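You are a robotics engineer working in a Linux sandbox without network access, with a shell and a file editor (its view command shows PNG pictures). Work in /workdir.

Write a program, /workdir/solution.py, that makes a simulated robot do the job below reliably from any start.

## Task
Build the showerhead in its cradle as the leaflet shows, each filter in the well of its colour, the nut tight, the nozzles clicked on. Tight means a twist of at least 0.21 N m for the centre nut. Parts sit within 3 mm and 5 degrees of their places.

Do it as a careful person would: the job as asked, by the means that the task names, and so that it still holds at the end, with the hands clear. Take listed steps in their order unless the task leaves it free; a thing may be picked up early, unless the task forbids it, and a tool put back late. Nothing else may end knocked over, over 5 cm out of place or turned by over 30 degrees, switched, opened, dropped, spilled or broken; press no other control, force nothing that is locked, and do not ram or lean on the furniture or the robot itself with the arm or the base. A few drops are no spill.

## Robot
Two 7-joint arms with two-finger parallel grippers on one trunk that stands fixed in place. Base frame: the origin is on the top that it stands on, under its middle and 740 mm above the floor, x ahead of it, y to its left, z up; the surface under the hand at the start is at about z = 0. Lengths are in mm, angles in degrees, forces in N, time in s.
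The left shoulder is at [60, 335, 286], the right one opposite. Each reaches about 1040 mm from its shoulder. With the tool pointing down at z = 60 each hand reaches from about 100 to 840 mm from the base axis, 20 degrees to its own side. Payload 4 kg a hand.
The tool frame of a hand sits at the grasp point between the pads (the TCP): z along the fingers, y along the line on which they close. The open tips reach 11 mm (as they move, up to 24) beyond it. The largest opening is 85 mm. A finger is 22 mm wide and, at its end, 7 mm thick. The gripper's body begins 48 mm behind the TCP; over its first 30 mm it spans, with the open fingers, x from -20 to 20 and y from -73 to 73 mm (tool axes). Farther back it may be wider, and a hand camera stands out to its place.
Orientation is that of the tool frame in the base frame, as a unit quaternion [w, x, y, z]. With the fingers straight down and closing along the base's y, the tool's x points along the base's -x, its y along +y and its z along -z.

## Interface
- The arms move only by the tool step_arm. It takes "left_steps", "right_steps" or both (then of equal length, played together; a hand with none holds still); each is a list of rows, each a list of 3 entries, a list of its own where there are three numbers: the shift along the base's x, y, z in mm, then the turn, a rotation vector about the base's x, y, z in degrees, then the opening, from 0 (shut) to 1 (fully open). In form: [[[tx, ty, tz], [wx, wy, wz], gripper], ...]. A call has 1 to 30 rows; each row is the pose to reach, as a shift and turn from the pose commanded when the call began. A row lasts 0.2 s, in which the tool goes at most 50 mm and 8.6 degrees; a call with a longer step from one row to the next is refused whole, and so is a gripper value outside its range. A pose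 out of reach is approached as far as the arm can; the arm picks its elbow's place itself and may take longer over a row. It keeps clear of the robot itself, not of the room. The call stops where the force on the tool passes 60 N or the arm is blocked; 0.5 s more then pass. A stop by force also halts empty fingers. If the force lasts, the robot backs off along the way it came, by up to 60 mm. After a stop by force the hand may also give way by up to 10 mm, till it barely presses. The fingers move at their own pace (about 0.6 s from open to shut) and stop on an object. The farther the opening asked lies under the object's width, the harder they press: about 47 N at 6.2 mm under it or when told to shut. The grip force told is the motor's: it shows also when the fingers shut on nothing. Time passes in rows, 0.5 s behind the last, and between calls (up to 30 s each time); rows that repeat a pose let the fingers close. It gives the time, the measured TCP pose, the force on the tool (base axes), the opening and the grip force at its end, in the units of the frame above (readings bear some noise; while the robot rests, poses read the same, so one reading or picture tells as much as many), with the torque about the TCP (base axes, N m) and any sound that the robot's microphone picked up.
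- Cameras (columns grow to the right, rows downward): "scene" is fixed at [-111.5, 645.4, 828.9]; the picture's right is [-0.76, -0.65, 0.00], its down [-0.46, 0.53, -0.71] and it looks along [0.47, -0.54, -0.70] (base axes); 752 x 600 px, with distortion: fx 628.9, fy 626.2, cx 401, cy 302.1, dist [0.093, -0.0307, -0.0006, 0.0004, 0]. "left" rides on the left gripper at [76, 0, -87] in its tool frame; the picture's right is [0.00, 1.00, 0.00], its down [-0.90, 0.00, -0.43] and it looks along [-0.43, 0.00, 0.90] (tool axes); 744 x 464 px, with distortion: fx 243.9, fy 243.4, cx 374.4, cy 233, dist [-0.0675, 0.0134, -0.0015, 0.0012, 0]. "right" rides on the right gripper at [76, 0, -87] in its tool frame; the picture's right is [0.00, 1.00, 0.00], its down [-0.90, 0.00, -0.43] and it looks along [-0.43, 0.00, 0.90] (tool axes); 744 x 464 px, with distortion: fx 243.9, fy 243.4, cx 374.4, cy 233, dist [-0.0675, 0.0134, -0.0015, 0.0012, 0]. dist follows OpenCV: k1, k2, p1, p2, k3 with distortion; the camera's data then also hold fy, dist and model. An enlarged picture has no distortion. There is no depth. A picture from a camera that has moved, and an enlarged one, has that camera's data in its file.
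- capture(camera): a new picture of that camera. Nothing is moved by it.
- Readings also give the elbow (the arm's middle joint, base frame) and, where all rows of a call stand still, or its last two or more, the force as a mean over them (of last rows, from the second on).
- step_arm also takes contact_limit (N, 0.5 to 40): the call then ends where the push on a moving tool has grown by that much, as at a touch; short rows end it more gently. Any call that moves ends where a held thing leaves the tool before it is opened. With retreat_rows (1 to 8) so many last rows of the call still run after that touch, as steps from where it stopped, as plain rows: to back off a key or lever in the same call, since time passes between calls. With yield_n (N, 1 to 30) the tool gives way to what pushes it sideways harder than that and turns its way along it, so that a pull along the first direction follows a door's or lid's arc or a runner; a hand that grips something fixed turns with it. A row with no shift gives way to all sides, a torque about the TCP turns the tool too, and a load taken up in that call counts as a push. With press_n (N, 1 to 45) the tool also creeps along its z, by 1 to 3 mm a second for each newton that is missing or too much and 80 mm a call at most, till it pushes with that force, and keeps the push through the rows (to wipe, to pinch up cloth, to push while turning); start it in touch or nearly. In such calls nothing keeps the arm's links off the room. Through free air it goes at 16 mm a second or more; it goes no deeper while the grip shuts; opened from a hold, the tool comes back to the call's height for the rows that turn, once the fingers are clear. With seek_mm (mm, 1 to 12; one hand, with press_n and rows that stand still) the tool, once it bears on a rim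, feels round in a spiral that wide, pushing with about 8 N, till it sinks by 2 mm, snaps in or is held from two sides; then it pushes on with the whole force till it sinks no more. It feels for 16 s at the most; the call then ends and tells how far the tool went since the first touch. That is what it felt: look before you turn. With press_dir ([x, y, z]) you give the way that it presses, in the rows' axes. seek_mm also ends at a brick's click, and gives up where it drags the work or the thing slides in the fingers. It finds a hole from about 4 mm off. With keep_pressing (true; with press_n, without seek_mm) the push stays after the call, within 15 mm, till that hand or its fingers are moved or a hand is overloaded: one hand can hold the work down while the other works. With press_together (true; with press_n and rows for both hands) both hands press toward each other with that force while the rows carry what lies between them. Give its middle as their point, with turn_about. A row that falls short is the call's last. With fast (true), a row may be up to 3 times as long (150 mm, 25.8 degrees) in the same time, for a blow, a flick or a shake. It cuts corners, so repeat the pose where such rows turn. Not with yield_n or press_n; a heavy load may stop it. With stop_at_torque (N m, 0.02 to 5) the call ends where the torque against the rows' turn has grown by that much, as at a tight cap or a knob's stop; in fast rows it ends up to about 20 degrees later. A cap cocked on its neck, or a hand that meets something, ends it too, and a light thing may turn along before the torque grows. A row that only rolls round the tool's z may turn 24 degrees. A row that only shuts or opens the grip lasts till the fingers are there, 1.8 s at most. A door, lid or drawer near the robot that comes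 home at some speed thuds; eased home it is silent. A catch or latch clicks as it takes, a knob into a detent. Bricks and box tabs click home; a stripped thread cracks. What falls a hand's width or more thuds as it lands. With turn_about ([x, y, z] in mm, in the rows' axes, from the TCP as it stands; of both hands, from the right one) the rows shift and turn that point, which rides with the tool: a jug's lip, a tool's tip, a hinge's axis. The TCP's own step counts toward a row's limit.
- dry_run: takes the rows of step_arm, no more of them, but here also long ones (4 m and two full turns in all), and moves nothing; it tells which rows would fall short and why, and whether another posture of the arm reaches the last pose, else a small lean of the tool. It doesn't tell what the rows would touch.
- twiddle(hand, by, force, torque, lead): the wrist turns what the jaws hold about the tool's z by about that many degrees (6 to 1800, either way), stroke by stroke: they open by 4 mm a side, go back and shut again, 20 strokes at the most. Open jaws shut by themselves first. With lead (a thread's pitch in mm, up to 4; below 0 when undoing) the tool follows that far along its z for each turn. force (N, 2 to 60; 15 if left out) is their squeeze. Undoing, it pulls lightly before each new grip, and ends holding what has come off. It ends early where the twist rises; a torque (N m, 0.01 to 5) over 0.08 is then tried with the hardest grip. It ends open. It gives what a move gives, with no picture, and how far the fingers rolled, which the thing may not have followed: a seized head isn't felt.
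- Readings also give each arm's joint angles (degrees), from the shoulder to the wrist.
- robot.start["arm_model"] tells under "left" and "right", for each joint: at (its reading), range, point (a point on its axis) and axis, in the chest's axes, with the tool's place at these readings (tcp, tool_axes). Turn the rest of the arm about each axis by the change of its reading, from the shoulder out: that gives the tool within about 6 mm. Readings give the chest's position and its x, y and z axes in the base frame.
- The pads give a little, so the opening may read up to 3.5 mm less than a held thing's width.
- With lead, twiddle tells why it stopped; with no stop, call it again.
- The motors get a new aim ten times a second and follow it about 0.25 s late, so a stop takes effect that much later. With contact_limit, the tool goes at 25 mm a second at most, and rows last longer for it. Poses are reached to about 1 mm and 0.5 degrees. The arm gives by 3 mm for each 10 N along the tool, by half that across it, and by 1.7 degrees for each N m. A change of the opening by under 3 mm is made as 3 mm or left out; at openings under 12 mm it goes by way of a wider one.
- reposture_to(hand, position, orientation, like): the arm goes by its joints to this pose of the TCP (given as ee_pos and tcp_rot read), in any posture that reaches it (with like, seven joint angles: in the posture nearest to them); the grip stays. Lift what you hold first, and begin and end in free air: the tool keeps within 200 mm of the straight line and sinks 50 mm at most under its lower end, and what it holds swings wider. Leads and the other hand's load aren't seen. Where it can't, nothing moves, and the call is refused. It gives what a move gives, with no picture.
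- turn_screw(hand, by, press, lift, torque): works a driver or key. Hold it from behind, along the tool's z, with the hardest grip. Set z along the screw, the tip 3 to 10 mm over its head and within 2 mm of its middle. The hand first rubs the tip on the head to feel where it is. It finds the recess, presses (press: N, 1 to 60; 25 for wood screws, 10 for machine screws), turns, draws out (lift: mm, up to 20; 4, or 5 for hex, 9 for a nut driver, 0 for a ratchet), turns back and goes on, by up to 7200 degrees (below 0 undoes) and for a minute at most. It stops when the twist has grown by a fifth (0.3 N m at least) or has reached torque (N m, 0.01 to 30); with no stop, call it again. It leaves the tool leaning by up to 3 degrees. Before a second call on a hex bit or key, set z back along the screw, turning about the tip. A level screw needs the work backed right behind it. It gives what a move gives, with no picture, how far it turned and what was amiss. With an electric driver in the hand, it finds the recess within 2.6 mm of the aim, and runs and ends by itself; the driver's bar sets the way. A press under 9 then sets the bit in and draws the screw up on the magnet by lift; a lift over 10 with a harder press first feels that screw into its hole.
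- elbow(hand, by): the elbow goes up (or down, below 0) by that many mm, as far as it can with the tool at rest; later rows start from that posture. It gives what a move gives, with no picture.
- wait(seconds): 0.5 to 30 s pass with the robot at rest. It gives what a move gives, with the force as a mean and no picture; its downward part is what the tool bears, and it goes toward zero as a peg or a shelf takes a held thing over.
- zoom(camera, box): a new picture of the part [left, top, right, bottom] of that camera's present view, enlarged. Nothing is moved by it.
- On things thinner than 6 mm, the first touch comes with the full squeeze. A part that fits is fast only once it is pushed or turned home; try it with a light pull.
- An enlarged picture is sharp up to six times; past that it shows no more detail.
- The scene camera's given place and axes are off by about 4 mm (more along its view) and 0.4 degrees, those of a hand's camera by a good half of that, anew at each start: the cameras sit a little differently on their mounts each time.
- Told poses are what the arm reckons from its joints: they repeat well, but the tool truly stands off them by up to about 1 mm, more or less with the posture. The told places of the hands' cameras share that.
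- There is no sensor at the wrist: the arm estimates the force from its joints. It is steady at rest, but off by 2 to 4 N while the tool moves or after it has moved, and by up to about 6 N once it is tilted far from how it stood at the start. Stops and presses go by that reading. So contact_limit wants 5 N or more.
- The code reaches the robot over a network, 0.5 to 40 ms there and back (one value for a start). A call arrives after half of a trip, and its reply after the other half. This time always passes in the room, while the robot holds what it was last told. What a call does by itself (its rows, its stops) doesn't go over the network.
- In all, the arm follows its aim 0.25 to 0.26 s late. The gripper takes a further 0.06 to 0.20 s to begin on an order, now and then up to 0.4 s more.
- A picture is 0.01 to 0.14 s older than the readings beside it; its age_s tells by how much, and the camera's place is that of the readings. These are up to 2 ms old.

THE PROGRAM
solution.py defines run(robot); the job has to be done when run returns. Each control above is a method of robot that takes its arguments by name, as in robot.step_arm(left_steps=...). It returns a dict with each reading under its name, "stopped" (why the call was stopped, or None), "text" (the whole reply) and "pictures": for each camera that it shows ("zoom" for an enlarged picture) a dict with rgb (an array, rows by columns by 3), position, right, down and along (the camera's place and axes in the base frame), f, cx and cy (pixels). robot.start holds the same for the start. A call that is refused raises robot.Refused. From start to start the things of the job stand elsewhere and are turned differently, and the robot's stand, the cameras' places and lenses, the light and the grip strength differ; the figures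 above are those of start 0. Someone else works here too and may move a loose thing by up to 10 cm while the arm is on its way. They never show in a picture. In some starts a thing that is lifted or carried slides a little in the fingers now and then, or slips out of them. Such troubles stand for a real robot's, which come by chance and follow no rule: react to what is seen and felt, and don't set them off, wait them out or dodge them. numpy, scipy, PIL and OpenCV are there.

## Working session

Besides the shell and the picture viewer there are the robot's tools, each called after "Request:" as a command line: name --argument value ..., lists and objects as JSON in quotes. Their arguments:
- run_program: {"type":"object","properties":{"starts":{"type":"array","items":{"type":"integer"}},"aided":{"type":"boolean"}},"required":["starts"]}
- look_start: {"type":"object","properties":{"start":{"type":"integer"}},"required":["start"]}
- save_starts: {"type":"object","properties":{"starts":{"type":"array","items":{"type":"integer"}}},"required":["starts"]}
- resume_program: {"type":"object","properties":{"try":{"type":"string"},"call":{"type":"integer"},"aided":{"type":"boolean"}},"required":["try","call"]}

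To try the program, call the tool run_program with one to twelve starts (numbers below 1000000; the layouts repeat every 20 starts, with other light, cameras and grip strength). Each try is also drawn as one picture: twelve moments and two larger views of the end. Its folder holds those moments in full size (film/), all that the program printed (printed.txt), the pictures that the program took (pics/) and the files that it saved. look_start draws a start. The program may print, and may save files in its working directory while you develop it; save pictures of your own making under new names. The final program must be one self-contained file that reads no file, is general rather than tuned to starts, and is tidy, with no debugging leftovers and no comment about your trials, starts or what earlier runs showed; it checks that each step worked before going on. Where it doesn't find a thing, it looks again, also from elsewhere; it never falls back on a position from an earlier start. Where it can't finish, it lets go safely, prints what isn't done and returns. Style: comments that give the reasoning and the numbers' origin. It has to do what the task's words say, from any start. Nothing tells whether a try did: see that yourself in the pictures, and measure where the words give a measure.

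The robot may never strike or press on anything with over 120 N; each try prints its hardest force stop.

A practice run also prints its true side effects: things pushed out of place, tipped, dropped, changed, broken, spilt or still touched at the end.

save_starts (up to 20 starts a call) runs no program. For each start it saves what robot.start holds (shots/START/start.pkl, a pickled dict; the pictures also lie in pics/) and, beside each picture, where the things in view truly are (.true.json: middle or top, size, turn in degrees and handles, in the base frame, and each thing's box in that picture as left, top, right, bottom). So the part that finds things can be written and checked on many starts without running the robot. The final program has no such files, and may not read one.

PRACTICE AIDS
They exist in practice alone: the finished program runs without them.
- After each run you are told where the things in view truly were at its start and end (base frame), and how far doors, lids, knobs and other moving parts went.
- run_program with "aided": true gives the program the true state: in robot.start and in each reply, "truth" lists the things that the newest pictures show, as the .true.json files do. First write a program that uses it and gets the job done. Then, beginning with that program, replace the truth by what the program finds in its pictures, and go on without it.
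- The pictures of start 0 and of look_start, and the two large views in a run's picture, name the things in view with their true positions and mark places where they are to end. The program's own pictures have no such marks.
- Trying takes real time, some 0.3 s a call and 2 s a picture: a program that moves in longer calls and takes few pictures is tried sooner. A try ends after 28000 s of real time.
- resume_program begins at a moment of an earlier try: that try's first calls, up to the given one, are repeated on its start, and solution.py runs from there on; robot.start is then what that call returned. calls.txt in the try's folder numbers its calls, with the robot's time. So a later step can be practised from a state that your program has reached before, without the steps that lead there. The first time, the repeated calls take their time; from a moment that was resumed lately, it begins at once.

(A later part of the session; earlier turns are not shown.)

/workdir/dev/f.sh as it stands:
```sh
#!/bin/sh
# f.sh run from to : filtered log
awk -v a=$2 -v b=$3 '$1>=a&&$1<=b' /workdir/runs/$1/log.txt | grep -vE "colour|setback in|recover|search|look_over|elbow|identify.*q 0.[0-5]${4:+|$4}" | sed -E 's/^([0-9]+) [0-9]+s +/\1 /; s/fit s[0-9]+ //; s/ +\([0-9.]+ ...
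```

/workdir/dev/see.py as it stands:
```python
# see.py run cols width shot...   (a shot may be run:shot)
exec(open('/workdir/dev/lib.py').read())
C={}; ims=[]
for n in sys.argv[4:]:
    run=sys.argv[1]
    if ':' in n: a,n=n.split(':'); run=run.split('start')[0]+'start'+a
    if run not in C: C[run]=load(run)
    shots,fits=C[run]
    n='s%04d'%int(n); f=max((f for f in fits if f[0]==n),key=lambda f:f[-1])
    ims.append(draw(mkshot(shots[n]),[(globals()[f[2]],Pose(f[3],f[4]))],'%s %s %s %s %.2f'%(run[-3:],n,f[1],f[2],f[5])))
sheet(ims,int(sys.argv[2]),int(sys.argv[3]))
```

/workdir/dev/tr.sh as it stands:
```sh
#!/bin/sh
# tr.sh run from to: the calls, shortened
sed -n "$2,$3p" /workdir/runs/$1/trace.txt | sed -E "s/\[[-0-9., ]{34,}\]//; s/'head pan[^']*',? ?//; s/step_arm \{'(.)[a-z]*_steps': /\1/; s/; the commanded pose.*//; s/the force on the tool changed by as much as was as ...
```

```bash
cd /workdir; W=130 dev/tr.sh 026_start278 85 97; dev/f.sh 026_start267 81 104 "take|place to" | awk '!($2=="measure_grip" && seen[$1]++>3)' | head -14;  W=130 dev/tr.sh 026_start267 74 78; python3 dev/see.py 026_start278 3 500 93 267:72 267:81 267:$(grep look_closely runs/026_start267/log.txt | grep fit | tail -1 | cut -d' ' -f1) 267:$(grep "identify" runs/026_start267/log.txt | grep fit| tail -1 | cut -d' ' -f1) 272:168
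```

```text
85 r(2, 0, 0, 21.4)} -> 134.7 [209.9, 20.3, 36.0] [0.7, -2.4, -0.7] 21.4 0.7 
86 r(2, 0, 0, 26.0)} -> 135.8 [209.8, 20.3, 36.0] [0.6, -2.4, -1.0] 26.5 0.0 
87 r(2, 0, 0, 21.0)} -> 137.0 [209.8, 20.3, 35.9] [0.6, -2.3, -1.0] 21.8 0.7 
88 r(2, 0, 0, 25.6)} -> 137.9 [209.8, 20.3, 35.9] [0.6, -2.3, -1.0] 25.7 0.0 
89 r(2, 0, 0, 20.6)} -> 139.1 [209.9, 20.3, 36.0] [0.7, -2.2, -0.5] 19.1 6.4 
90 r(3, [0.0, 0.0, 12.0], 0, 20.6)} -> 140.2 [210.0, 20.8, 48.2] [0.7, -1.6, -1.0] 19.1 6.6 
91 dry_run {'right_steps': (7, [60.0, 129.8, 5.2], [-0.3, 0.2, -8.3], 20.6)} -> ['every row is in reach']
92 r(6, [60.0, 129.8, 82.2], [-0.3, 0.2, -8.3], 20.6)} -> 142.2 [269.7, 151.2, 130.2] [-0.1, -0.4, 1.5] 19.1 6.4 
93 zoom {'camera': 'right', 'box': [304, 227, 447, 316]} -> 
94 zoom {'camera': 'right', 'box': [243, 140, 510, 306]} -> 
95 r(1, [1.4, 3.8, -5.4], [1.3, -0.6, 0.1], 20.6)} -> 146.0 [271.3, 154.0, 124.6] [-1.2, -0.3, 2.5] 19.1 6.3 
96 r(7, [0.0, 0.1, -20.9], 0, 20.6), 'contact_limit': 8} -> 147.7 [271.7, 155.0, 116.6] [0.0, -0.6, 0.1] 20.7 0.0  ["stopped in ro
97 r(3, [0.0, 0.1, 17.3], 0, 20.6)} -> 148.8 [271.6, 154.5, 134.7] [-1.1, -1.6, -1.4] 20.7 0.0 
81 measure_grip SEAL [375.2 230.9 18.8] tilt 90.2 yaw 64.2 q 0.75 grip [ -8.8 -11.9 23.3] swing 94.8
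81 measure_grip SEAL [376.3 229.5 21.8] tilt 90.3 yaw 66.6 q 0.87 grip [ -7. -11.7 20.4] swing 104.1
81 measure_grip SEAL [377.1 228.5 23.4] tilt 90.2 yaw 81.2 q 0.83 grip [ -5.8 -11.4 18.7] swing 87.3
81 measure_grip SEAL [378.3 227.1 26.5] tilt 90.2 yaw 70.1 q 0.72 grip [ -4. -11.1 15.7] swing 96.6
82 touch 7 [376.1, 215.3, 31.5] 23.2
89 chose it left cost 40.8 pinch 33 tilt 44 head 230 open 40 [381. 233. 28.] failed 0
90 look_closely SEAL [379.5 228.5 10.5] tilt 90.0 yaw -164.8 q 0.92
90 look_closely SEAL [361.1 224.6 0.4] tilt 93.4 yaw 140.2 q 0.44
90 PRINT post seal: the post seal is no longer where it was
96 identify SEAL [363.7 209.8 10.8] tilt 90.0 yaw 50.2 q 0.74
99 chose it left cost 39.7 pinch 33 tilt 44 head 230 open 40 [382. 232. 28.] failed 0
100 look_closely SEAL [364.2 210.2 10.6] tilt 90.1 yaw -148.9 q 0.91
100 look_closely SEAL [382.2 212.4 2.3] tilt 86.2 yaw 139.7 q 0.41
100 PRINT post seal: the post seal is no longer where it was
74 l(6, [0.0, -0.0, -28.0], 0, np.float64(42.0)), 'contact_limit': 10} -> 149.6 [351.4, 196.5, 29.7] [1.5, 0.3, 2.6] 42.4 0.1 
75 l(2, 0, 0, 23.4)} -> 150.9 [351.4, 196.5, 29.8] [1.2, 0.1, 2.8] 24.0 0.8 
76 l(2, 0, 0, 28.0)} -> 152.1 [351.4, 196.5, 29.7] [1.1, 0.0, 2.5] 27.6 0.0 
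77 l(2, 0, 0, 23.0)} -> 153.2 [351.4, 196.5, 29.7] [1.0, 0.4, 2.8] 23.2 1.2 
78 l(3, [-0.0, 0.0, 12.0], 0, 23.0)} -> 154.4 [351.1, 196.6, 41.9] [-1.3, -0.8, -0.3] 23.2 1.3 
```

View /tmp/m.png

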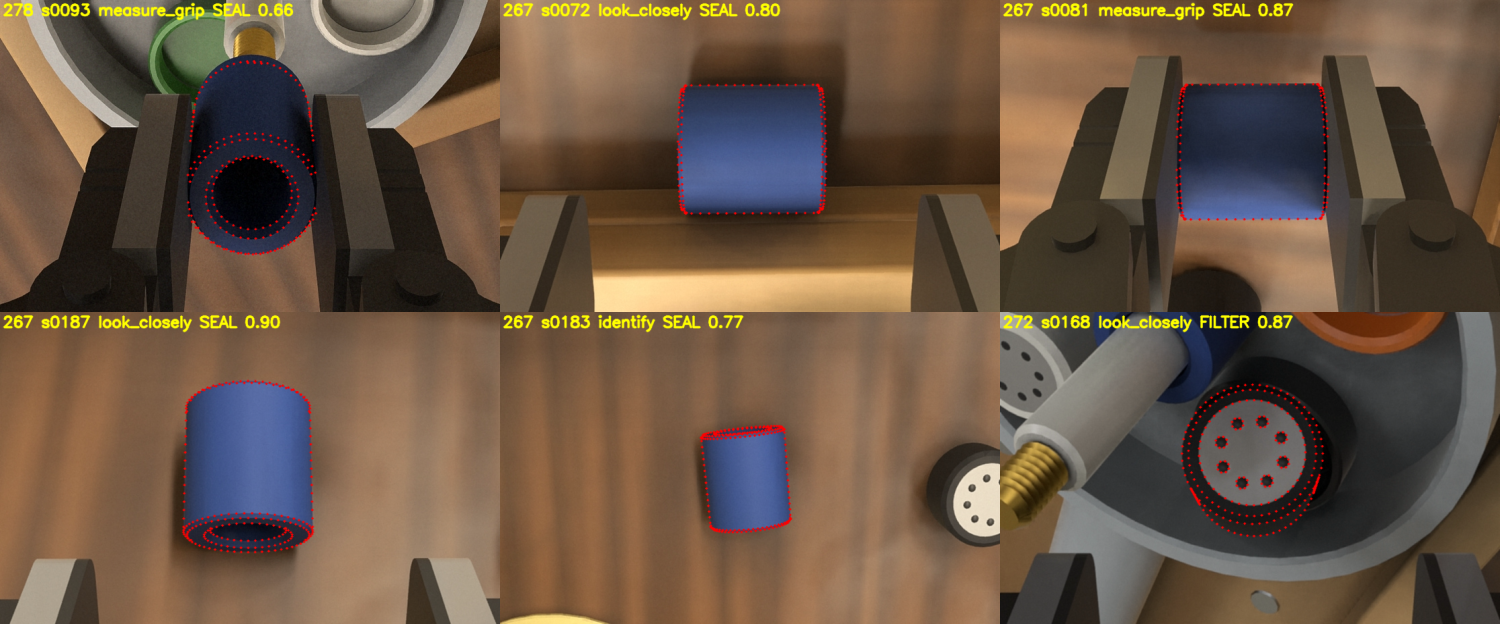

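```bash
cd /workdir/dev; wc -l src/*; cat src/8_build.py
```

```text
  112 src/1_base.py
  143 src/2_shapes.py
  236 src/3_vision.py
   98 src/4_finding.py
  236 src/5_arm.py
  126 src/6_room.py
  417 src/7_handling.py
  287 src/8_build.py
 1655 total

# --------------------------------------------------------------------------------- assembly

NUT_PITCH = 1.25  # an M8 stud
NUT_TORQUE = 0.32  # the 0.21 N m asked for, with a margin for the wrist's estimate
PLATE_TURN = 30.0  # the leaflet shows the handle midway between two nozzles
FIRM_PUSH = 46.0  # push fits take up to 45 N; one more step still stays under the arm's stop at 60


@dataclass(eq=False)
class Seat:
    """Where a part belongs."""
    kind: Kind
    carrier: Shape  # BODY or PLATE
    at: np.ndarray  # the part's underside, in the carrier's frame
    entry: float  # how far over that the part meets the post, well or spigot
    sticks: float = 0.0  # how far over it a light push leaves the part, for it has to be pressed or screwed on
    filled: bool = False


class Builder(Handler):
    """Puts the parts on their seats."""

    def __init__(self, robot):
        super().__init__(robot)
        self.seats = []  # in the leaflet's order

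    def build(self):
        self.survey()
        if self.room.body is None:
            raise Stuck("the showerhead's body is nowhere to be seen")
        wells = self.read_wells()
        self.seats = [Seat(POST_SEAL, BODY, UP * BOWL_FLOOR, POST_TOP - BOWL_FLOOR, 50),
                      *(Seat(kind, BODY, wells[kind.colour], 8.6) for kind in FILTERS),
                      Seat(DIFFUSER_DISC, BODY, UP * 42, POST_TOP - 42),
                      Seat(SPRAY_PLATE, BODY, UP * BOWL_RIM, POST_TOP - BOWL_RIM),
                      Seat(CENTRE_NUT, PLATE, UP * PLATE.height, 10, 7.5),
                      *(Seat(NOZZLES, PLATE, spigot, 7, 5.7) for spigot in SPIGOTS)]
        for seat in self.seats:
            self.fill(seat)

    def read_wells(self):
        """Which well has which colour."""
        for height in (150, 200, 120):
            arm = self.begin_best(self.view_options(self.room.body.at, height), "the bowl").arm
            with contextlib.suppress(Setback):
                self.measure_carrier(BODY)
                body, shot = self.room.body, arm.zoom(self.room.body.at + UP * 25, 60)
                rim = np.array([polar(14.5, angle, 8.6) for angle in range(0, 360, 10)])
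                wells = {colour_name(shot, body.to_world(well + rim)): well for well in WELLS}
                if set(wells) == {kind.colour for kind in FILTERS}:
                    return wells
        raise Stuck("the wells' colours cannot be told apart")

    def fill(self, seat):
        """Brings a part onto the seat, and starts over after each setback."""
        for _ in range(12):
            try:
                part = self.bring(seat)
                if part is None:
                    continue
                if seat.kind is CENTRE_NUT:
                    self.screw_home(part, seat)
                else:
                    self.push_home(part, seat)
                seat.filled = part.seated = True
                return
            except Setback as setback:
                print(f"{seat.kind.name}: {setback}; trying again")
                self.recover()
        raise Stuck(f"the {seat.kind.name} would not go onto its seat")

    def bring(self, seat):
        """Returns the part that is now on the seat's axis with the hand over it, or None if it has to be taken anew."""
        parts = self.find(seat.kind)
        for part, other in itertools.product(parts, self.seats):
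            # A part that already sticks there is never pulled: the light body would come out of its cradle with it.
            if other.kind is seat.kind and other.sticks and not other.filled and self.is_over(part, other):
                seat.at, other.at = other.at, seat.at  # a nozzle may have fallen onto any free spigot
                self.begin_best(self.seat_options(part, seat), "the showerhead")
                return part
        self.take(parts[0])
        if self.insert(seat):
            return parts[0]
        self.set_down()
        return None

    def recover(self):
        """Leaves the working hand empty and clear of things."""
        arm = self.arm
        with contextlib.suppress(Setback):
            if arm.aim.at[2] < 130:
                arm.move(arm.aim @ Pose(-UP * 30), step=12)
        with contextlib.suppress(Setback):
            if arm.part:
                self.measure_grip()
        for _ in range(3):
            with contextlib.suppress(Setback):
                if arm.part:
                    self.set_down()
            if arm.part and not arm.holds():
                arm.part.pose = arm.measured() @ arm.grip
                self.lose(arm.part, "has slipped")
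                arm.part = None
        if arm.part:
            raise Stuck(f"the {arm.part.kind.name} cannot be set down")

    def carrier(self, shape):
        return self.room.body if shape is BODY else next(part.pose for part in self.room.parts if part.kind is SPRAY_PLATE)

    def measure_carrier(self, shape):
        """Measures the body or the plate with the working hand's camera, so that this hand's own errors drop out."""
        pose = self.carrier(shape)
        others = [pair for pair in self.room.solids(pose.at) if pair[0] is not shape]
        shot = self.arm.zoom(pose.to_world(shape.middle), 66)
        # The diffuser hides all that tells the bowl's turn; with nozzles on, the plate looks alike every 10 degrees.
        cover, spin = (DIFFUSER_DISC, 0.1) if shape is BODY else (NOZZLES, 3)
        guesses = [pose]
        if not any(part.kind is cover and part.seated for part in self.room.parts):
            guesses, spin = [pose @ Pose(axes=turn(z=angle)) for angle in span(8, 1)], 30
        for reach in (4, 15):
            shifts = grid(span(reach, 1), span(reach, 1), [0])
            fit = fit_shape(shot, shape, guesses, shifts, [9, 9, 1, 0.3, 0.3, spin], others)
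            if fit.quality > 0.52:
                # A picture tells the distance only to about a millimetre; the height in the cradle is known better.
                sight = fit.pose.to_world(shape.middle) - shot.camera.at
                level = 0 if shape is BODY else BOWL_RIM
                pose.at, pose.axes = fit.pose.at + sight / sight[2] * (level - fit.pose.at[2]), turn(z=fit.pose.yaw)
                return
        raise Setback("the showerhead cannot be made out")

    def target(self, seat):
        carrier = self.carrier(seat.carrier)
        return Pose(carrier.to_world(seat.at), turn(z=carrier.yaw + PLATE_TURN))

    def holding(self, target, heading, height):
        """The tool's pose that holds the part upright, that high over the target, at about that heading."""
        arm = self.arm
        axes = tool_axes(heading)
        axes = shortest_turn(axes @ arm.grip.axes[:, 2], UP) @ axes
        if arm.part.kind is SPRAY_PLATE:
            axes = turn(z=wrap(target.yaw - Pose(axes=axes @ arm.grip.axes).yaw, PLATE.period)) @ axes
        return Pose(target.at + UP * height - axes @ arm.grip.at, axes)

    def held_straight(self):
        """Whether the part sits so in the fingers that they stay clear of what is round its seat."""
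        arm = self.arm
        kind = arm.part.kind
        if kind.two_ended and arm.grip.tilt < 90:
            arm.grip = kind.shape.turned_over(arm.grip)
        tips = arm.grip.to_local(UP * 24)
        return arm.grip.tilt > 172 and norm(tips[:2]) < (1.3 if kind is CENTRE_NUT else 3.5) and -2.2 < tips[2] - kind.tips < 5

    def headings(self, arm, seat):
        """Off the middle there is room for the fingers only along the circle of wells or spigots."""
        middle = self.carrier(seat.carrier).at
        if norm(seat.at[:2]):
            return bearing(self.target(seat).at - middle) + np.array([0, 180])
        return bearing(middle - arm.shoulder) + span(90, 30)

    def seat_options(self, part, seat):
        """Poses for an empty hand over a part that is on its seat's axis."""
        at = self.target(seat).at + UP * (seat.sticks + seat.kind.tips + 24 + LOOK_BACK)
        tools = [(arm, Pose(at, tool_axes(heading))) for arm in self.arms for heading in self.headings(arm, seat)]
        return [Option(self.effort(arm, tool), arm, [tool], part.kind.width + 8) for arm, tool in tools]

    def insert(self, seat):
        """Lowers the held part onto its seat. Tells whether it went there; if not, it has to be taken anew."""
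        arm, kind = self.arm, seat.kind
        if not self.held_straight():
            return False
        target, obstacles, options = self.target(seat), self.room.obstacles(arm.part), []
        # Over its seat a disc hides the bowl and the fingers hide the plate, so the hand stops short to look.
        stand_off = 95 if kind.ledge else 60 if kind is NOZZLES else 0
        for heading in self.headings(arm, seat):
            poses = [self.holding(target, heading, height) for height in (seat.entry + 12, 0)]
            if stand_off:
                at = self.carrier(seat.carrier).at - polar(stand_off, heading_of(poses[0]))
                poses.insert(0, Pose([*at[:2], 150], poses[0].axes))
            gap = clearance(obstacles, poses[-1], kind.width + 5)
            options.append(Option(self.effort(arm, poses[0]) + 3 * max(0, 1.5 - gap), arm, poses, arm.opening))
        heading = heading_of(self.begin_best(options, "the showerhead").poses[0])
        for attempt in range(3):
            self.measure_grip()
            if not self.held_straight():
                return False
            if attempt == 0 or not stand_off:
                self.measure_carrier(seat.carrier)
                target = self.target(seat)
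            if attempt == 0 and stand_off:
                over_nut = POST_TOP + 17 - target.at[2]
                arm.move(*(self.holding(target, heading, height) for height in (over_nut, seat.entry + 12)))
                self.measure_grip()
            arm.move(self.holding(target, heading, seat.entry + 3), step=10)
            # The seal slides in its light grip before a push is felt, so it is only taken just past where it binds.
            arm.touch(self.holding(target, heading, seat.sticks - (3 if kind.soft else 6)), 8)
            arm.part.pose = arm.measured() @ arm.grip
            proud = self.height_over(arm.part, seat) - seat.sticks
            if arm.reply.get("heard") or (-4 < proud < 1.8 if seat.sticks else proud < 5):
                return True
            arm.move(self.holding(target, heading, seat.entry + 12), step=8)
        return False

    # What a part needs once it is on its seat

    def height_over(self, part, seat):
        return part.pose.at[2] - self.target(seat).at[2]

    def is_over(self, part, seat):
        """Whether the part is on the post or spigot, or in the well, however far down."""
        aside, height = norm((part.middle - self.target(seat).at)[:2]), self.height_over(part, seat)
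        # A nozzle can wedge with one edge on the plate, which is 17 degrees.
        return aside < 5 and -4 < height < seat.entry + 1 and part.pose.tilt < (25 if height < seat.sticks else 16)

    def check(self, part, seat):
        """Looks at the part on its seat. Tells whether it is home: within 1.8 of the 3 mm and 3 of the 5 degrees allowed."""
        shape, target = part.kind.shape, self.target(seat)
        expected = target.shifted(UP * max(0, self.height_over(part, seat)))
        middle, others = expected.to_world(shape.middle), self.room.solids(target.at, part)
        shot, shifts = self.arm.zoom(middle, shape.radius + 16), grid(span(2, 1), span(2, 1), span(5, 1))
        fits = []
        for tilt in [np.zeros(3)] + [polar(angle, way) for angle in (7, 14) for way in range(0, 360, 420 // angle)]:
            fits.append(fit_shape(shot, shape, [expected.turned(turn(*tilt), middle)], shifts, [1, 1, 3, 2, 2, 30], others))
            if fits[-1].quality > (0.6 if part.kind.ledge or part.kind is CENTRE_NUT else 0.78):
                break
        if best_of(fits).quality < 0.5:
            raise self.lose(part, "is not to be seen on its seat")
        part.pose = best_of(fits).pose
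        if not self.is_over(part, seat):
            raise Setback(f"the {part.kind.name} has missed its seat")
        return self.height_over(part, seat) < 1.8 and part.pose.tilt < 3

    def push_home(self, part, seat):
        """Lets go and presses from above while the part stands proud; pushed between the pads, it would cock."""
        arm, kind = self.arm, seat.kind
        if arm.part:
            self.let_go(5 if kind in FILTERS else 8)
        for _ in range(3):
            if self.check(part, seat):
                return
            home = Pose(self.target(seat).at + UP * (kind.shape.height + 24), tool_axes(heading_of(arm.aim)))
            looking, opening = Pose([*home.at[:2], arm.aim.at[2]], home.axes), arm.opening
            arm.opening = 0 if norm(seat.at[:2]) else 15  # in the middle, the tips straddle the 12 mm post
            arm.follow([looking] * 3)
            arm.move(home.shifted(UP * (self.height_over(part, seat) + 2)), step=12)
            arm.press(home.shifted(-UP * 3), FIRM_PUSH, 7 if norm(seat.at[:2]) else 0)
            part.pose = self.target(seat).shifted(UP * (arm.measured().at - home.at))
            arm.opening = opening
            arm.move(looking, step=12)
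        raise Setback(f"the {kind.name} does not go home")

    def screw_home(self, part, seat):
        """Runs the nut down its six turns of thread and tightens it."""
        arm, stopped = self.arm, None
        for _ in range(16):
            if arm.part is None:  # the hand strays up the nut as it twiddles, so it is set right after each few strokes
                home = self.check(part, seat)
                heading = bearing(part.middle - arm.shoulder)
                arm.move(Pose(part.pose.at + UP * (part.kind.tips + 24), tool_axes(heading)), step=8)
                if home and stopped and any(arm.twist_on(NUT_TORQUE) > NUT_TORQUE - 0.05 for _ in range(2)):
                    arm.move(arm.aim.shifted(UP * LOOK_BACK), step=12)
                    return
            arm.reply = self.robot.twiddle(hand=arm.side, by=540, force=20, torque=NUT_TORQUE, lead=NUT_PITCH)
            arm.aim, arm.part, stopped = arm.measured(), None, arm.reply["stopped"]
            part.pose = part.pose.shifted(-UP * NUT_PITCH * arm.reply["fingers rolled"] / 360)
            arm.set_opening(part.kind.width + 12)
        raise Setback("the nut does not come tight")

    def finish(self):
        """Lets go of anything still held, as low as can be, and takes both hands away."""
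        with contextlib.suppress(Setback, Stuck):
            self.recover()
        for arm in (self.arm, *self.arms):
            with contextlib.suppress(Setback):
                if not arm.is_at(arm.rest, 20, 10):
                    self.travel(arm, arm.rest)


def run(robot):
    builder = Builder(robot)
    try:
        builder.build()
        print("The showerhead is built.")
    except (Setback, Stuck, robot.Refused) as trouble:
        left = [seat.kind.name for seat in builder.seats if not seat.filled]
        print(f"Stopped, because {trouble}. Not fitted: {', '.join(left) or 'any part'}.")
    builder.finish()
```

```bash
cd /workdir/dev; cat src/7_handling.py; cat ed.py; cat mk.sh; cat f.sh; cat tr.sh
```

```text
# ----------------------------------------------------------------- searching, taking and carrying

LOOK_BACK = 45.0  # how far the hand stands off a part for a close look: the tips then clear the tallest part
PAD_CORNER = 9.5  # a slanting pad's rounded corner dips by this much times the sine
ANY_HOLD = 60.0  # the cost of a pinch that only serves to move a part elsewhere


@dataclass(eq=False)
class Pinch:
    """A way to hold a part, to be turned about the part's axis at will."""
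    cost: float
    tips: Pose  # the finger tips' place and the tool's axes, in the part's frame
    width: float


@dataclass
class Option:
    """A way to do something: the hand travels to the first pose and must then reach the others."""
    cost: float
    arm: Arm
    poses: list
    opening: float
    pinch: Pinch = None


def pinches(kind, upside_down):
    """The ways to hold a part, the best first. After any but the straight one it has to be set down once more."""
    shape, ways = kind.shape, []
    # Taken at 45 degrees one way and set down at 45 the other, a part makes a quarter turn.
    leans = (45, -45) if upside_down and not kind.two_ended else (0, 15, -15, 25, -25, 35, -35, 45, -45)
    ends = [Pose(), shape.turned_over(Pose())]
    for lean, end in itertools.product(leans, ends if kind.two_ended else [ends[upside_down]]):
        height = max(kind.tips, kind.ledge + 1.5 + PAD_CORNER * abs(np.sin(np.radians(lean))))
        ways.append(Pinch(20 + 0.3 * abs(lean) if lean else 0, end @ Pose(UP * height, tool_axes(0, lean)), kind.width))
    if not kind.ledge:  # any hold, across the wall or the ends, will do to get a small part out of a corner
        holds = [(lean, 0) for lean in range(0, 360, 30)] + [(90, 90), (90, -90)]
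        for aside, (lean, roll) in itertools.product((0, 6, -6), holds):
            tips = Pose(shape.middle, tool_axes(0, lean) @ turn(z=roll)) @ Pose([aside, 0, 5])
            ways.append(Pinch(ANY_HOLD + abs(aside), tips, shape.height if roll else kind.width))
    return ways


class Handler:
    """Finds loose parts, takes them, carries them and sets them down."""

    def __init__(self, robot):
        self.robot = robot
        self.arms = [Arm(robot, side) for side in ("left", "right")]
        self.arm = self.arms[0]  # the one at work; the other one rests
        self.room = Room([arm.shoulder for arm in self.arms])
        self.mishaps = []  # options that were cut short with the hand empty
        self.lost_at = None  # where a part was when it was last missed

    # Getting about

    def route(self, arm, poses, opening, margin=12):
        """Rows to the first pose: up, across and down, as low as is clear, so that a part that slips falls little."""
        load = (arm.part.kind.shape, arm.grip) if arm.part else ()
        obstacles, start, goal = self.room.obstacles(arm.part), arm.aim, poses[0]

        def raised(tool, height):
            return tool.shifted(UP * max(0, height - tool.at[2]))

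        def gap(*tools):
            return min(clearance(obstacles, tool, opening, *load) for tool in tools)

        def is_clear(tool):
            """By the margin, unless the end that it is over is tighter, or a tall thing stands that near an end."""
            ends = [end for end in (start, goal) if norm((tool.at - end.at)[:2]) < (15 if short else 0.5)]
            return gap(tool) >= min(margin, aloft - 1.5, *(gap(end) - 1.5 for end in ends))

        short = bool(norm((goal.at - start.at)[:2]) < 15 and gap(start) > 3)
        aloft = gap(*(raised(end, 200) for end in (start, goal)))
        # Whatever hangs lowest passes over the tallest loose part (35 mm), wherever that may have been moved.
        hangs = [end.at[2] - (end @ arm.grip).to_world(load[0].points)[:, 2].min() for end in (start, goal) if load]
        levels = np.arange(max([24, *hangs]) + 46, 345, 30)
        heights = [(0, 0)] * short + [(levels[0], level) for level in levels[1:4] if load and start.at[2] < levels[0]]
        heights = sorted(heights + [(level, level) for level in levels], key=sum)
        refusals = 0
        for detour, (leaving, arriving) in itertools.product((None, 0, 120), heights):
            first, last = raised(start, leaving), raised(goal, arriving)
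            goals = [first, last, goal]
            if detour is not None:  # the hand turns only from halfway on, which lies that much farther from the trunk
                halfway = (first.at + last.at) / 2
                goals.insert(1, Pose(halfway + detour * unit((halfway - arm.shoulder) * [1, 1, 0]), first.axes))
            rows = arm.path(goals)
            if all(map(is_clear, arm.path(goals, 20))):
                if arm.reaches(rows + poses[1:]):
                    return rows
                refusals += 1
                if refusals > 8:
                    break
        return None

    def travel(self, arm, goal):
        rows = self.route(arm, [goal], arm.opening) or self.route(arm, [goal], arm.opening, 3)
        if rows is None:
            raise Setback(f"no clear way for the {arm.side} hand")
        arm.journey(rows)

    def take_turn(self, arm):
        """Sends the other arm to its rest."""
        for other in self.arms:
            if other is not arm and not other.is_at(other.rest, 20, 10):
                self.travel(other, other.rest)
        self.arm = arm

    @contextlib.contextmanager
    def noting_mishaps(self, option):
        """After a setback, another way of doing the same thing is preferred."""
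        try:
            yield
        except Setback:
            self.mishaps += [option] * (option.arm.part is None)
            raise

    def begin_best(self, options, what):
        """Travels to the first pose of the cheapest option that the arm can carry out."""
        for option, mishap in itertools.product(options, self.mishaps):
            apart = option.poses[-1].inverse() @ mishap.poses[-1]
            option.cost += 25 * (option.arm is mishap.arm and norm(apart.at) < 30 and norm(turn_vector(apart.axes)) < 35)
        for _ in range(min(len(options), 20)):
            option = min(options, key=lambda each: each.cost)
            self.take_turn(option.arm)
            rows = self.route(option.arm, option.poses, option.opening)
            if rows is not None:
                option.arm.opening = option.opening
                with self.noting_mishaps(option):
                    option.arm.journey(rows)
                return option
            for other in options:  # its likes will probably fail too
                other.cost += 8 * (other.arm is option.arm and other.pinch is option.pinch)
            option.cost = np.inf
        raise Setback(f"no hand can get to {what}")

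    # Searching

    def survey(self):
        """Looks over the table from where the hands start and from in front of the trunk, where nothing can stand."""
        for arm in self.arms:
            self.look_over(arm)
        for arm in sorted(self.arms, key=lambda each: abs(each.aim.at[1])):
            arm.move(Pose([*arm.aim.at[:2], 335], arm.aim.axes), arm.rest)
        for arm in self.arms:
            arm.move(Pose(arm.rest.at * [1, 0.35, 1], arm.rest.axes))
            self.look_over(arm)
            arm.move(arm.rest)
            self.look_over(arm)
        self.search(lambda: self.room.body and not self.room.lacking())

    def look_over(self, arm, thorough=False):
        """One wide picture: forgets parts that are gone, names the blobs that are new, and notes the free ground."""
        if not arm.calibrated and arm.opening == FULL_OPENING:
            arm.calibrate()
        room, view = self.room, Overview(arm.look())
        for part in list(room.parts):
            bare = view.sees_table(part.middle + grid(span(4, 4), span(4, 4), [0])).all()
            if bare and not part.seated and self.look_closely(arm, part) is None:  # chrome can pass for table
                room.forget(part)
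        for radius, height in ((50, 20), (12, 12)):
            for spot in sorted(view.blobs(radius, height), key=lambda each: bool(room.in_cradle(each))):
                shapes = {kind.shape for kind in room.lacking()} | (set() if room.body else {BODY})
                shapes = [shape for shape in shapes if (shape.radius > 20) == (radius > 20)]
                around = view.sees_table(np.array([spot + polar(2 * radius + 12, angle) for angle in range(0, 360, 15)]))
                # Table all round tells a part from its drawing on the leaflet.
                likely = thorough if room.in_cradle(spot) else around.mean() > (0.1 if thorough else 0.25)
                if shapes and likely and not self.accounts_for(view.shot, spot):
                    self.identify(arm, spot, shapes, thorough)
        room.carve(view)

    def accounts_for(self, shot, spot):
        """Whether the line of sight to a spot passes through a part that is known already."""
        sight = unit(spot - shot.camera.at)
        return any(norm(np.cross(part.middle - spot, sight)) < part.kind.shape.radius + 3
                   for part in self.room.parts if not (part.seated and part.kind.ledge))

    def identify(self, arm, spot, shapes, thorough):
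        """Enlarges a spot and notes what lies there: standing, or if need be lying, or at any tilt."""
        room = self.room
        shot, others = arm.zoom(spot, max(shape.radius for shape in shapes) + 25), room.solids(spot)
        raised = room.in_cradle(spot, 10)  # it may then lie anywhere from the cradle's floor to the spigots' tops
        trials = [((0, 180), [0]), ((90,), [0])] if not room.in_cradle(spot) else []
        if thorough:
            trials.append((range(0, 181, 18), np.arange(0, 73, 18) if raised else [0]))
        for tilts, floors in trials:
            fits = {shape: recognise(shot, shape, {kind.colour for kind in KINDS if kind.shape is shape} - {None},
                                     spot, (0,) if shape is BODY else tilts, floors, others)
                    for shape in shapes if shape.radius < 20 or 0 in tilts}
            for shape, fit in sorted(fits.items(), key=lambda entry: -entry[1].quality):
                # Few edges can meet the picture's by chance; of a large shape's many, some are always too faint.
                if fit.quality < (0.7 if shape.radius < 20 else 0.55):
                    continue
                if shape is BODY:
                    room.body = self.along_handle(arm, fit.pose)
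                    return True
                colour = part_colour(shot, shape, fit.pose, others)
                for kind in KINDS:
                    part = Part(kind, shape.turned_over(fit.pose) if kind.two_ended and fit.pose.tilt > 90 else fit.pose)
                    if kind.shape is shape and kind.colour in (None, colour) and room.has_space_for(part):
                        room.add(part)
                        return True
        return False

    def along_handle(self, arm, bowl):
        """The wells give the bowl's turn to a quarter; the cradle's long walls tell which quarter."""
        walls = grid(np.arange(75, 200, 5), [-68, -56, -13, 13, 56, 68], [CRADLE_TOP])
        shot, poses = arm.look(), [bowl @ Pose(axes=turn(z=angle)) for angle in range(0, 360, 90)]
        scores = [edge_scores(shot, pose.to_world(walls), np.tile(pose.axes[:, 0], (len(walls), 1)), np.zeros((1, 3)), 1.5)[0]
                  * shot.shows(pose.to_world(walls)).mean() for pose in poses]
        best, second = np.sort(scores)[::-1][:2]
        return poses[int(np.argmax(scores))] if best > max(0.35, 1.8 * second) else None

    def view_options(self, spot, height):
        """Poses from which a hand's camera looks down on a spot."""
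        options, obstacles = [], self.room.obstacles()
        for arm, heading in itertools.product(self.arms, range(0, 360, 45)):
            tool = Pose([*(spot - polar(40, heading))[:2], height], tool_axes(heading))
            if arm.in_range(tool) and self.room.is_free(tool.at) and clearance(obstacles, tool, FULL_OPENING) > 15:
                options.append(Option(self.effort(arm, tool), arm, [tool], FULL_OPENING))
        return options

    def search(self, found, everywhere=True):
        """Looks from ever more places, nearest to where a part was lost first, until found() holds."""
        centre = self.lost_at if self.lost_at is not None else np.array([300.0, 0, 0])
        stations = sorted(grid([150, 370, 590], span(500, 250), [0]), key=lambda spot: norm(spot - centre))
        near = [(centre, 190, True), (centre + [-60, 40, 0], 250, True)] if self.lost_at is not None else []
        # A thorough look may take one thing for another, so it is made everywhere only after plain ones have failed.
        far = [(spot, 280, thorough) for thorough in (False, True) for spot in stations if everywhere]
        for spot, height, thorough in near + far:
            if found():
                break
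            try:
                arm = self.begin_best(self.view_options(spot, height), "a place to look from").arm
            except Setback:
                continue
            self.look_over(arm)
            if not found() and height < 280:
                self.identify(arm, centre, list({kind.shape for kind in self.room.lacking()}), True)
            if not found() and thorough:
                self.look_over(arm, True)

    def lose(self, part, why):
        self.lost_at = part.middle
        self.room.forget(part)
        return Setback(f"the {part.kind.name} {why}")

    # Taking

    def effort(self, arm, tool):
        """A cost for changing hands, turning the hand, an elbow or last joint near its end, and crowding the other arm."""
        twist, stretch = abs(arm.twist(tool)), arm.stretch(tool)
        across = max(-np.sign(arm.shoulder[1]) * y - 0.6 * x for x, y, _ in (tool.at, arm.shoulder + stretch))
        return (3 * (arm is not self.arm) + (abs(arm.twist(tool) - arm.twist(arm.aim)) + twist) / 90
                + max(0, abs(norm(stretch) - np.mean(WRIST_RANGE)) - 140) / 15
                + max(0, twist - 140) / 4 + max(0, across) / 10)

    def grasp_options(self, part, pose, limit=np.inf):
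        """Ways to take the part where it has that pose, by pinches that cost less than the limit."""
        obstacles, options = self.room.obstacles(part), []
        floor = pose.to_world(part.kind.shape.points)[:, 2].min()
        frame = turn(z=bearing(pose.axes[:, 2])) @ turn(y=pose.tilt) if pose.tilt > 3 else np.eye(3)
        frames = [Pose(pose.at, frame @ turn(z=angle)) for angle in range(0, 360, 15)]
        for pinch in pinches(part.kind, bool(pose.tilt > 125)):
            if pinch.cost >= min([limit, *(option.cost + 28 for option in options)]):
                break
            for tips in (each @ pinch.tips for each in frames):
                poses = [tips @ Pose(-UP * (24 + back)) for back in (LOOK_BACK, 0)]
                arms = [arm for arm in self.arms if tips.tilt > 125 and all(map(arm.in_range, poses))]
                for play in (18, 7):
                    opening = pinch.width + play
                    if not arms or tips.at[2] - abs(tips.axes[2, :2]) @ [PAD_CORNER, opening / 2 + 7] < floor:
                        continue
                    gap = min(clearance(obstacles, tool, opening) for tool in poses)
                    cost = pinch.cost + 3 * max(0, 10 - gap) + 30 * (gap < 0.5) + (18 - play) / 2 + (180 - tips.tilt) / 10
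                    options += [Option(cost + self.effort(arm, poses[1]), arm, poses, opening, pinch)
                                for arm in arms if gap > -6]
                    if gap > 10:
                        break
        return options

    def find(self, kind):
        """The loose parts of that kind, the one to take first at the front."""
        self.search(lambda: kind not in self.room.lacking(), everywhere=not self.room.loose(kind))
        if not self.room.loose(kind):
            raise Stuck(f"the {kind.name} is nowhere to be seen")
        # One that has fallen into the cradle is in the way, so it comes first.
        return sorted(self.room.loose(kind), key=lambda part: (
            part.setbacks // 6, not self.room.in_cradle(part.middle), norm(part.middle - self.arm.aim.at)))

    def look_closely(self, arm, part):
        """A loose part's exact pose, or None if it is not about where it was last seen."""
        kind, shape = part.kind, part.kind.shape
        shot, others = arm.zoom(part.middle, shape.radius + 16), self.room.solids(part.middle, part)
        standing = self.room.stands(part)
        shifts = grid(span(7, 1), span(7, 1), [0] if standing else span(4, 2))
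        guesses = [part.pose] if kind.two_ended or kind.ledge else [part.pose, shape.turned_over(part.pose)]
        if kind.two_ended and part.pose.tilt > 45:  # as long as it is wide, from above it may seem to lie either way
            guesses.append(part.pose.turned(turn(z=90), part.middle))
        fit = best_of(fit_shape(shot, shape, [guess], shifts, LEVEL if standing else ANYHOW, others)
                      for guess in guesses)
        if fit.quality > 0.5 and kind.colour in (None, part_colour(shot, shape, fit.pose, others)):
            return fit.pose
        return None

    def take(self, part):
        """Picks up a loose part; self.arm then holds it."""
        kind, standing = part.kind, self.room.stands(part)
        part.setbacks += 1
        try:
            option = self.begin_best(self.grasp_options(part, part.pose), "it")
        except Setback as setback:  # perhaps it was misjudged from afar
            raise self.lose(part, f"was not reached ({setback})") from setback
        arm = option.arm
        pose = self.look_closely(arm, part)
        if pose is None:
            raise self.lose(part, "is no longer where it was")
        shift = pose.to_world(kind.shape.middle) - part.middle
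        swing = shortest_turn(part.pose.axes[:, 2], pose.axes[:, 2])
        part.pose = pose
        if norm(turn_vector(swing)) > 12:
            raise Setback(f"the {kind.name} lies otherwise than it seemed")
        grasp = option.poses[1].shifted(shift)
        grasp = grasp.shifted(-UP * pose.at[2]) if standing else grasp.turned(swing, part.middle)
        with self.noting_mishaps(option):
            arm.move(grasp @ Pose(-UP * 28), step=15)
            if arm.touch(grasp, 10, 5) and not arm.is_at(grasp, 2.5, 3):
                raise Setback(f"a finger met something beside the {kind.name}")
            if not arm.close_on(option.pinch.width, kind.soft):
                arm.set_opening(option.opening)
                raise self.lose(part, "was not between the fingers")
        arm.part, arm.grip = part, grasp.inverse() @ part.pose
        arm.move(arm.aim.shifted(-grasp.axes[:, 2] * 12), step=6)

    def measure_grip(self):
        """Finds how the part sits between the fingers now. It can only slide and swing in the pads' plane."""
        arm = self.arm
        part, shape = arm.part, arm.part.kind.shape
        part.pose = arm.measured() @ arm.grip
        if arm.holds():
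            shot, fits = arm.zoom(part.middle, shape.radius + 14), []
            for reach, swings in ((3, [0]), (12, span(40, 5))):
                for flattened in (1, 0.975, 0.95, 0.925) if part.kind.soft else (1,):
                    held = shot.tool @ Pose(axes=np.diag([1, flattened, 1])) @ arm.grip
                    guesses = [held.turned(turn(*swing * shot.tool.axes[:, 1]), part.middle) for swing in swings]
                    fits.append(fit_shape(shot, shape, guesses, grid(span(reach, 1), [0], span(reach - 3, 1.5)),
                                          [9, 0.3, 3, 0.3, 5, 30], axes=shot.tool.axes))
                if best_of(fits).quality > 0.62:
                    break
            if best_of(fits).quality > 0.4:
                part.pose = Pose(best_of(fits).pose.at, Rotation.from_matrix(best_of(fits).pose.axes).as_matrix())
                arm.grip = shot.tool.inverse() @ part.pose
                return
            raise Setback(f"the {part.kind.name} sits oddly in the fingers")
        arm.part = None
        raise self.lose(part, "has slipped out of the fingers")

    # Setting down

    def free_spots(self, radius):
        """Spots on the table with room round them for a part and the fingers, where a hand can come straight down."""
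        room = self.room
        corners = room.body.to_world(grid(*zip(CRADLE_LOW, CRADLE_HIGH), [0]))
        table = cv2.convexHull(np.float32([*room.on_table, *corners])[:, :2].copy())
        low, tall = (cKDTree(points[:, :2]) for points in (room.obstacles(self.arm.part), np.r_[room.robot, room.tall]))
        spots = [spot for spot in room.cells[::4, ::4].reshape(-1, 3)
                 if room.is_free(spot) and cv2.pointPolygonTest(table, (spot[0], spot[1]), True) > 10
                 and 260 < min(norm((spot - arm.shoulder)[:2]) for arm in self.arms) < 600]
        # The open fingers need 55 mm round them, the gripper's body 110.
        spots.sort(key=lambda spot: norm(spot - self.arm.aim.at) + 10 * max(
            0, max(radius + 25, 55) - low.query(spot[:2])[0], 110 - tall.query(spot[:2])[0]))
        chosen = []
        for spot in spots:
            if all(norm(spot - other) > 50 for other in chosen):
                chosen.append(spot)
        return chosen[:4]

    def set_down(self):
        """Stands the held part on the table, or lays it on its side if the hand cannot lean far enough for that."""
        arm = self.arm
        part, shape, obstacles = arm.part, arm.part.kind.shape, self.room.obstacles(arm.part)

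        def resting(spot, heading):
            axis = arm.grip.axes[:, 2]
            lean = wrap(np.degrees(np.arctan2(-axis[0], -axis[2])), 180 if part.kind.two_ended else 360)
            lean *= abs(axis[1]) < 0.7  # held by its ends, it can only be laid down
            while abs(lean) > 52:
                lean -= 90 * np.sign(lean)
            held = Pose(axes=tool_axes(heading, lean)) @ arm.grip
            return Pose(spot - [*held.to_world(shape.middle)[:2], held.to_world(shape.points)[:, 2].min()], tool_axes(heading, lean))

        options = []
        for (rank, spot), heading in itertools.product(enumerate(self.free_spots(shape.radius)), range(0, 360, 20)):
            poses = [resting(spot + UP * height, heading) for height in (12, 0)]
            gap = clearance(obstacles, poses[1], part.kind.width + 14, shape, arm.grip)
            if gap > 3 and all(map(arm.in_range, poses)):
                cost, left = rank + max(0, 12 - gap) + self.effort(arm, poses[1]), poses[1] @ arm.grip
                if 45 < left.tilt < 135:  # it must point a way from which a hand can stand it up
                    cost += min([100, *(option.cost for option in self.grasp_options(part, left, ANY_HOLD))])
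                options.append(Option(cost, arm, poses, arm.opening))
        goal = self.begin_best(options, "a free spot on the table").poses[1]
        spot = (goal @ arm.grip).to_world(shape.middle) * [1, 1, 0]
        with contextlib.suppress(Setback):  # a part that cannot be made out is set down by feel
            self.measure_grip()
        if arm.part:
            arm.touch(resting(spot - 6 * UP, heading_of(goal)) if not part.kind.soft else resting(spot, heading_of(goal)), 7)
            part.pose = arm.measured() @ arm.grip
            part.pose = part.pose.shifted(-UP * part.pose.to_world(shape.points)[:, 2].min())
            self.let_go(14)

    def let_go(self, play):
        """Opens by that much and backs off for a look."""
        arm = self.arm
        arm.set_opening(arm.read("width") + play)
        arm.part = None
        arm.move(arm.aim @ Pose(-UP * LOOK_BACK), step=12)

def sub(f,*pairs):
    import glob
    p=glob.glob(f'/workdir/dev/src/{f}_*.py')[0] if isinstance(f,int) else '/workdir/dev/'+f; s=open(p).read()
    for a,b in zip(pairs[::2],pairs[1::2]):
        if isinstance(a,tuple):
            i=s.index(a[0]); j=s.index(a[1],i) if a[1] else len(s); s=s[:i]+b+s[j:]
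        else:
            assert a in s,(f,a); s=s.replace(a,b)
    open(p,'w').write(s)
#!/bin/sh
cd /workdir; cat dev/src/[1-9]*.py "$@" > solution.py; python3 -c "import ast;ast.parse(open('solution.py').read())"
#!/bin/sh
# f.sh run from to : filtered log
awk -v a=$2 -v b=$3 '$1>=a&&$1<=b' /workdir/runs/$1/log.txt | grep -vE "colour|setback in|recover|search|look_over|elbow|identify.*q 0.[0-5]${4:+|$4}" | sed -E 's/^([0-9]+) [0-9]+s +/\1 /; s/fit s[0-9]+ //; s/ +\([0-9.]+s\)//; s/  +/ /g; s/stopped in row.*changed/C/; s/; trying again//' | cut -c1-${W:-125}
#!/bin/sh
# tr.sh run from to: the calls, shortened
sed -n "$2,$3p" /workdir/runs/$1/trace.txt | sed -E "s/\[[-0-9., ]{34,}\]//; s/'head pan[^']*',? ?//; s/step_arm \{'(.)[a-z]*_steps': /\1/; s/; the commanded pose.*//; s/the force on the tool changed by as much as was asked/contact/; s/\[-?0.[01], -?0.[01], -?0.[01]\]/0/g; s/ \[\]$//" | cut -c1-${W:-220}
```

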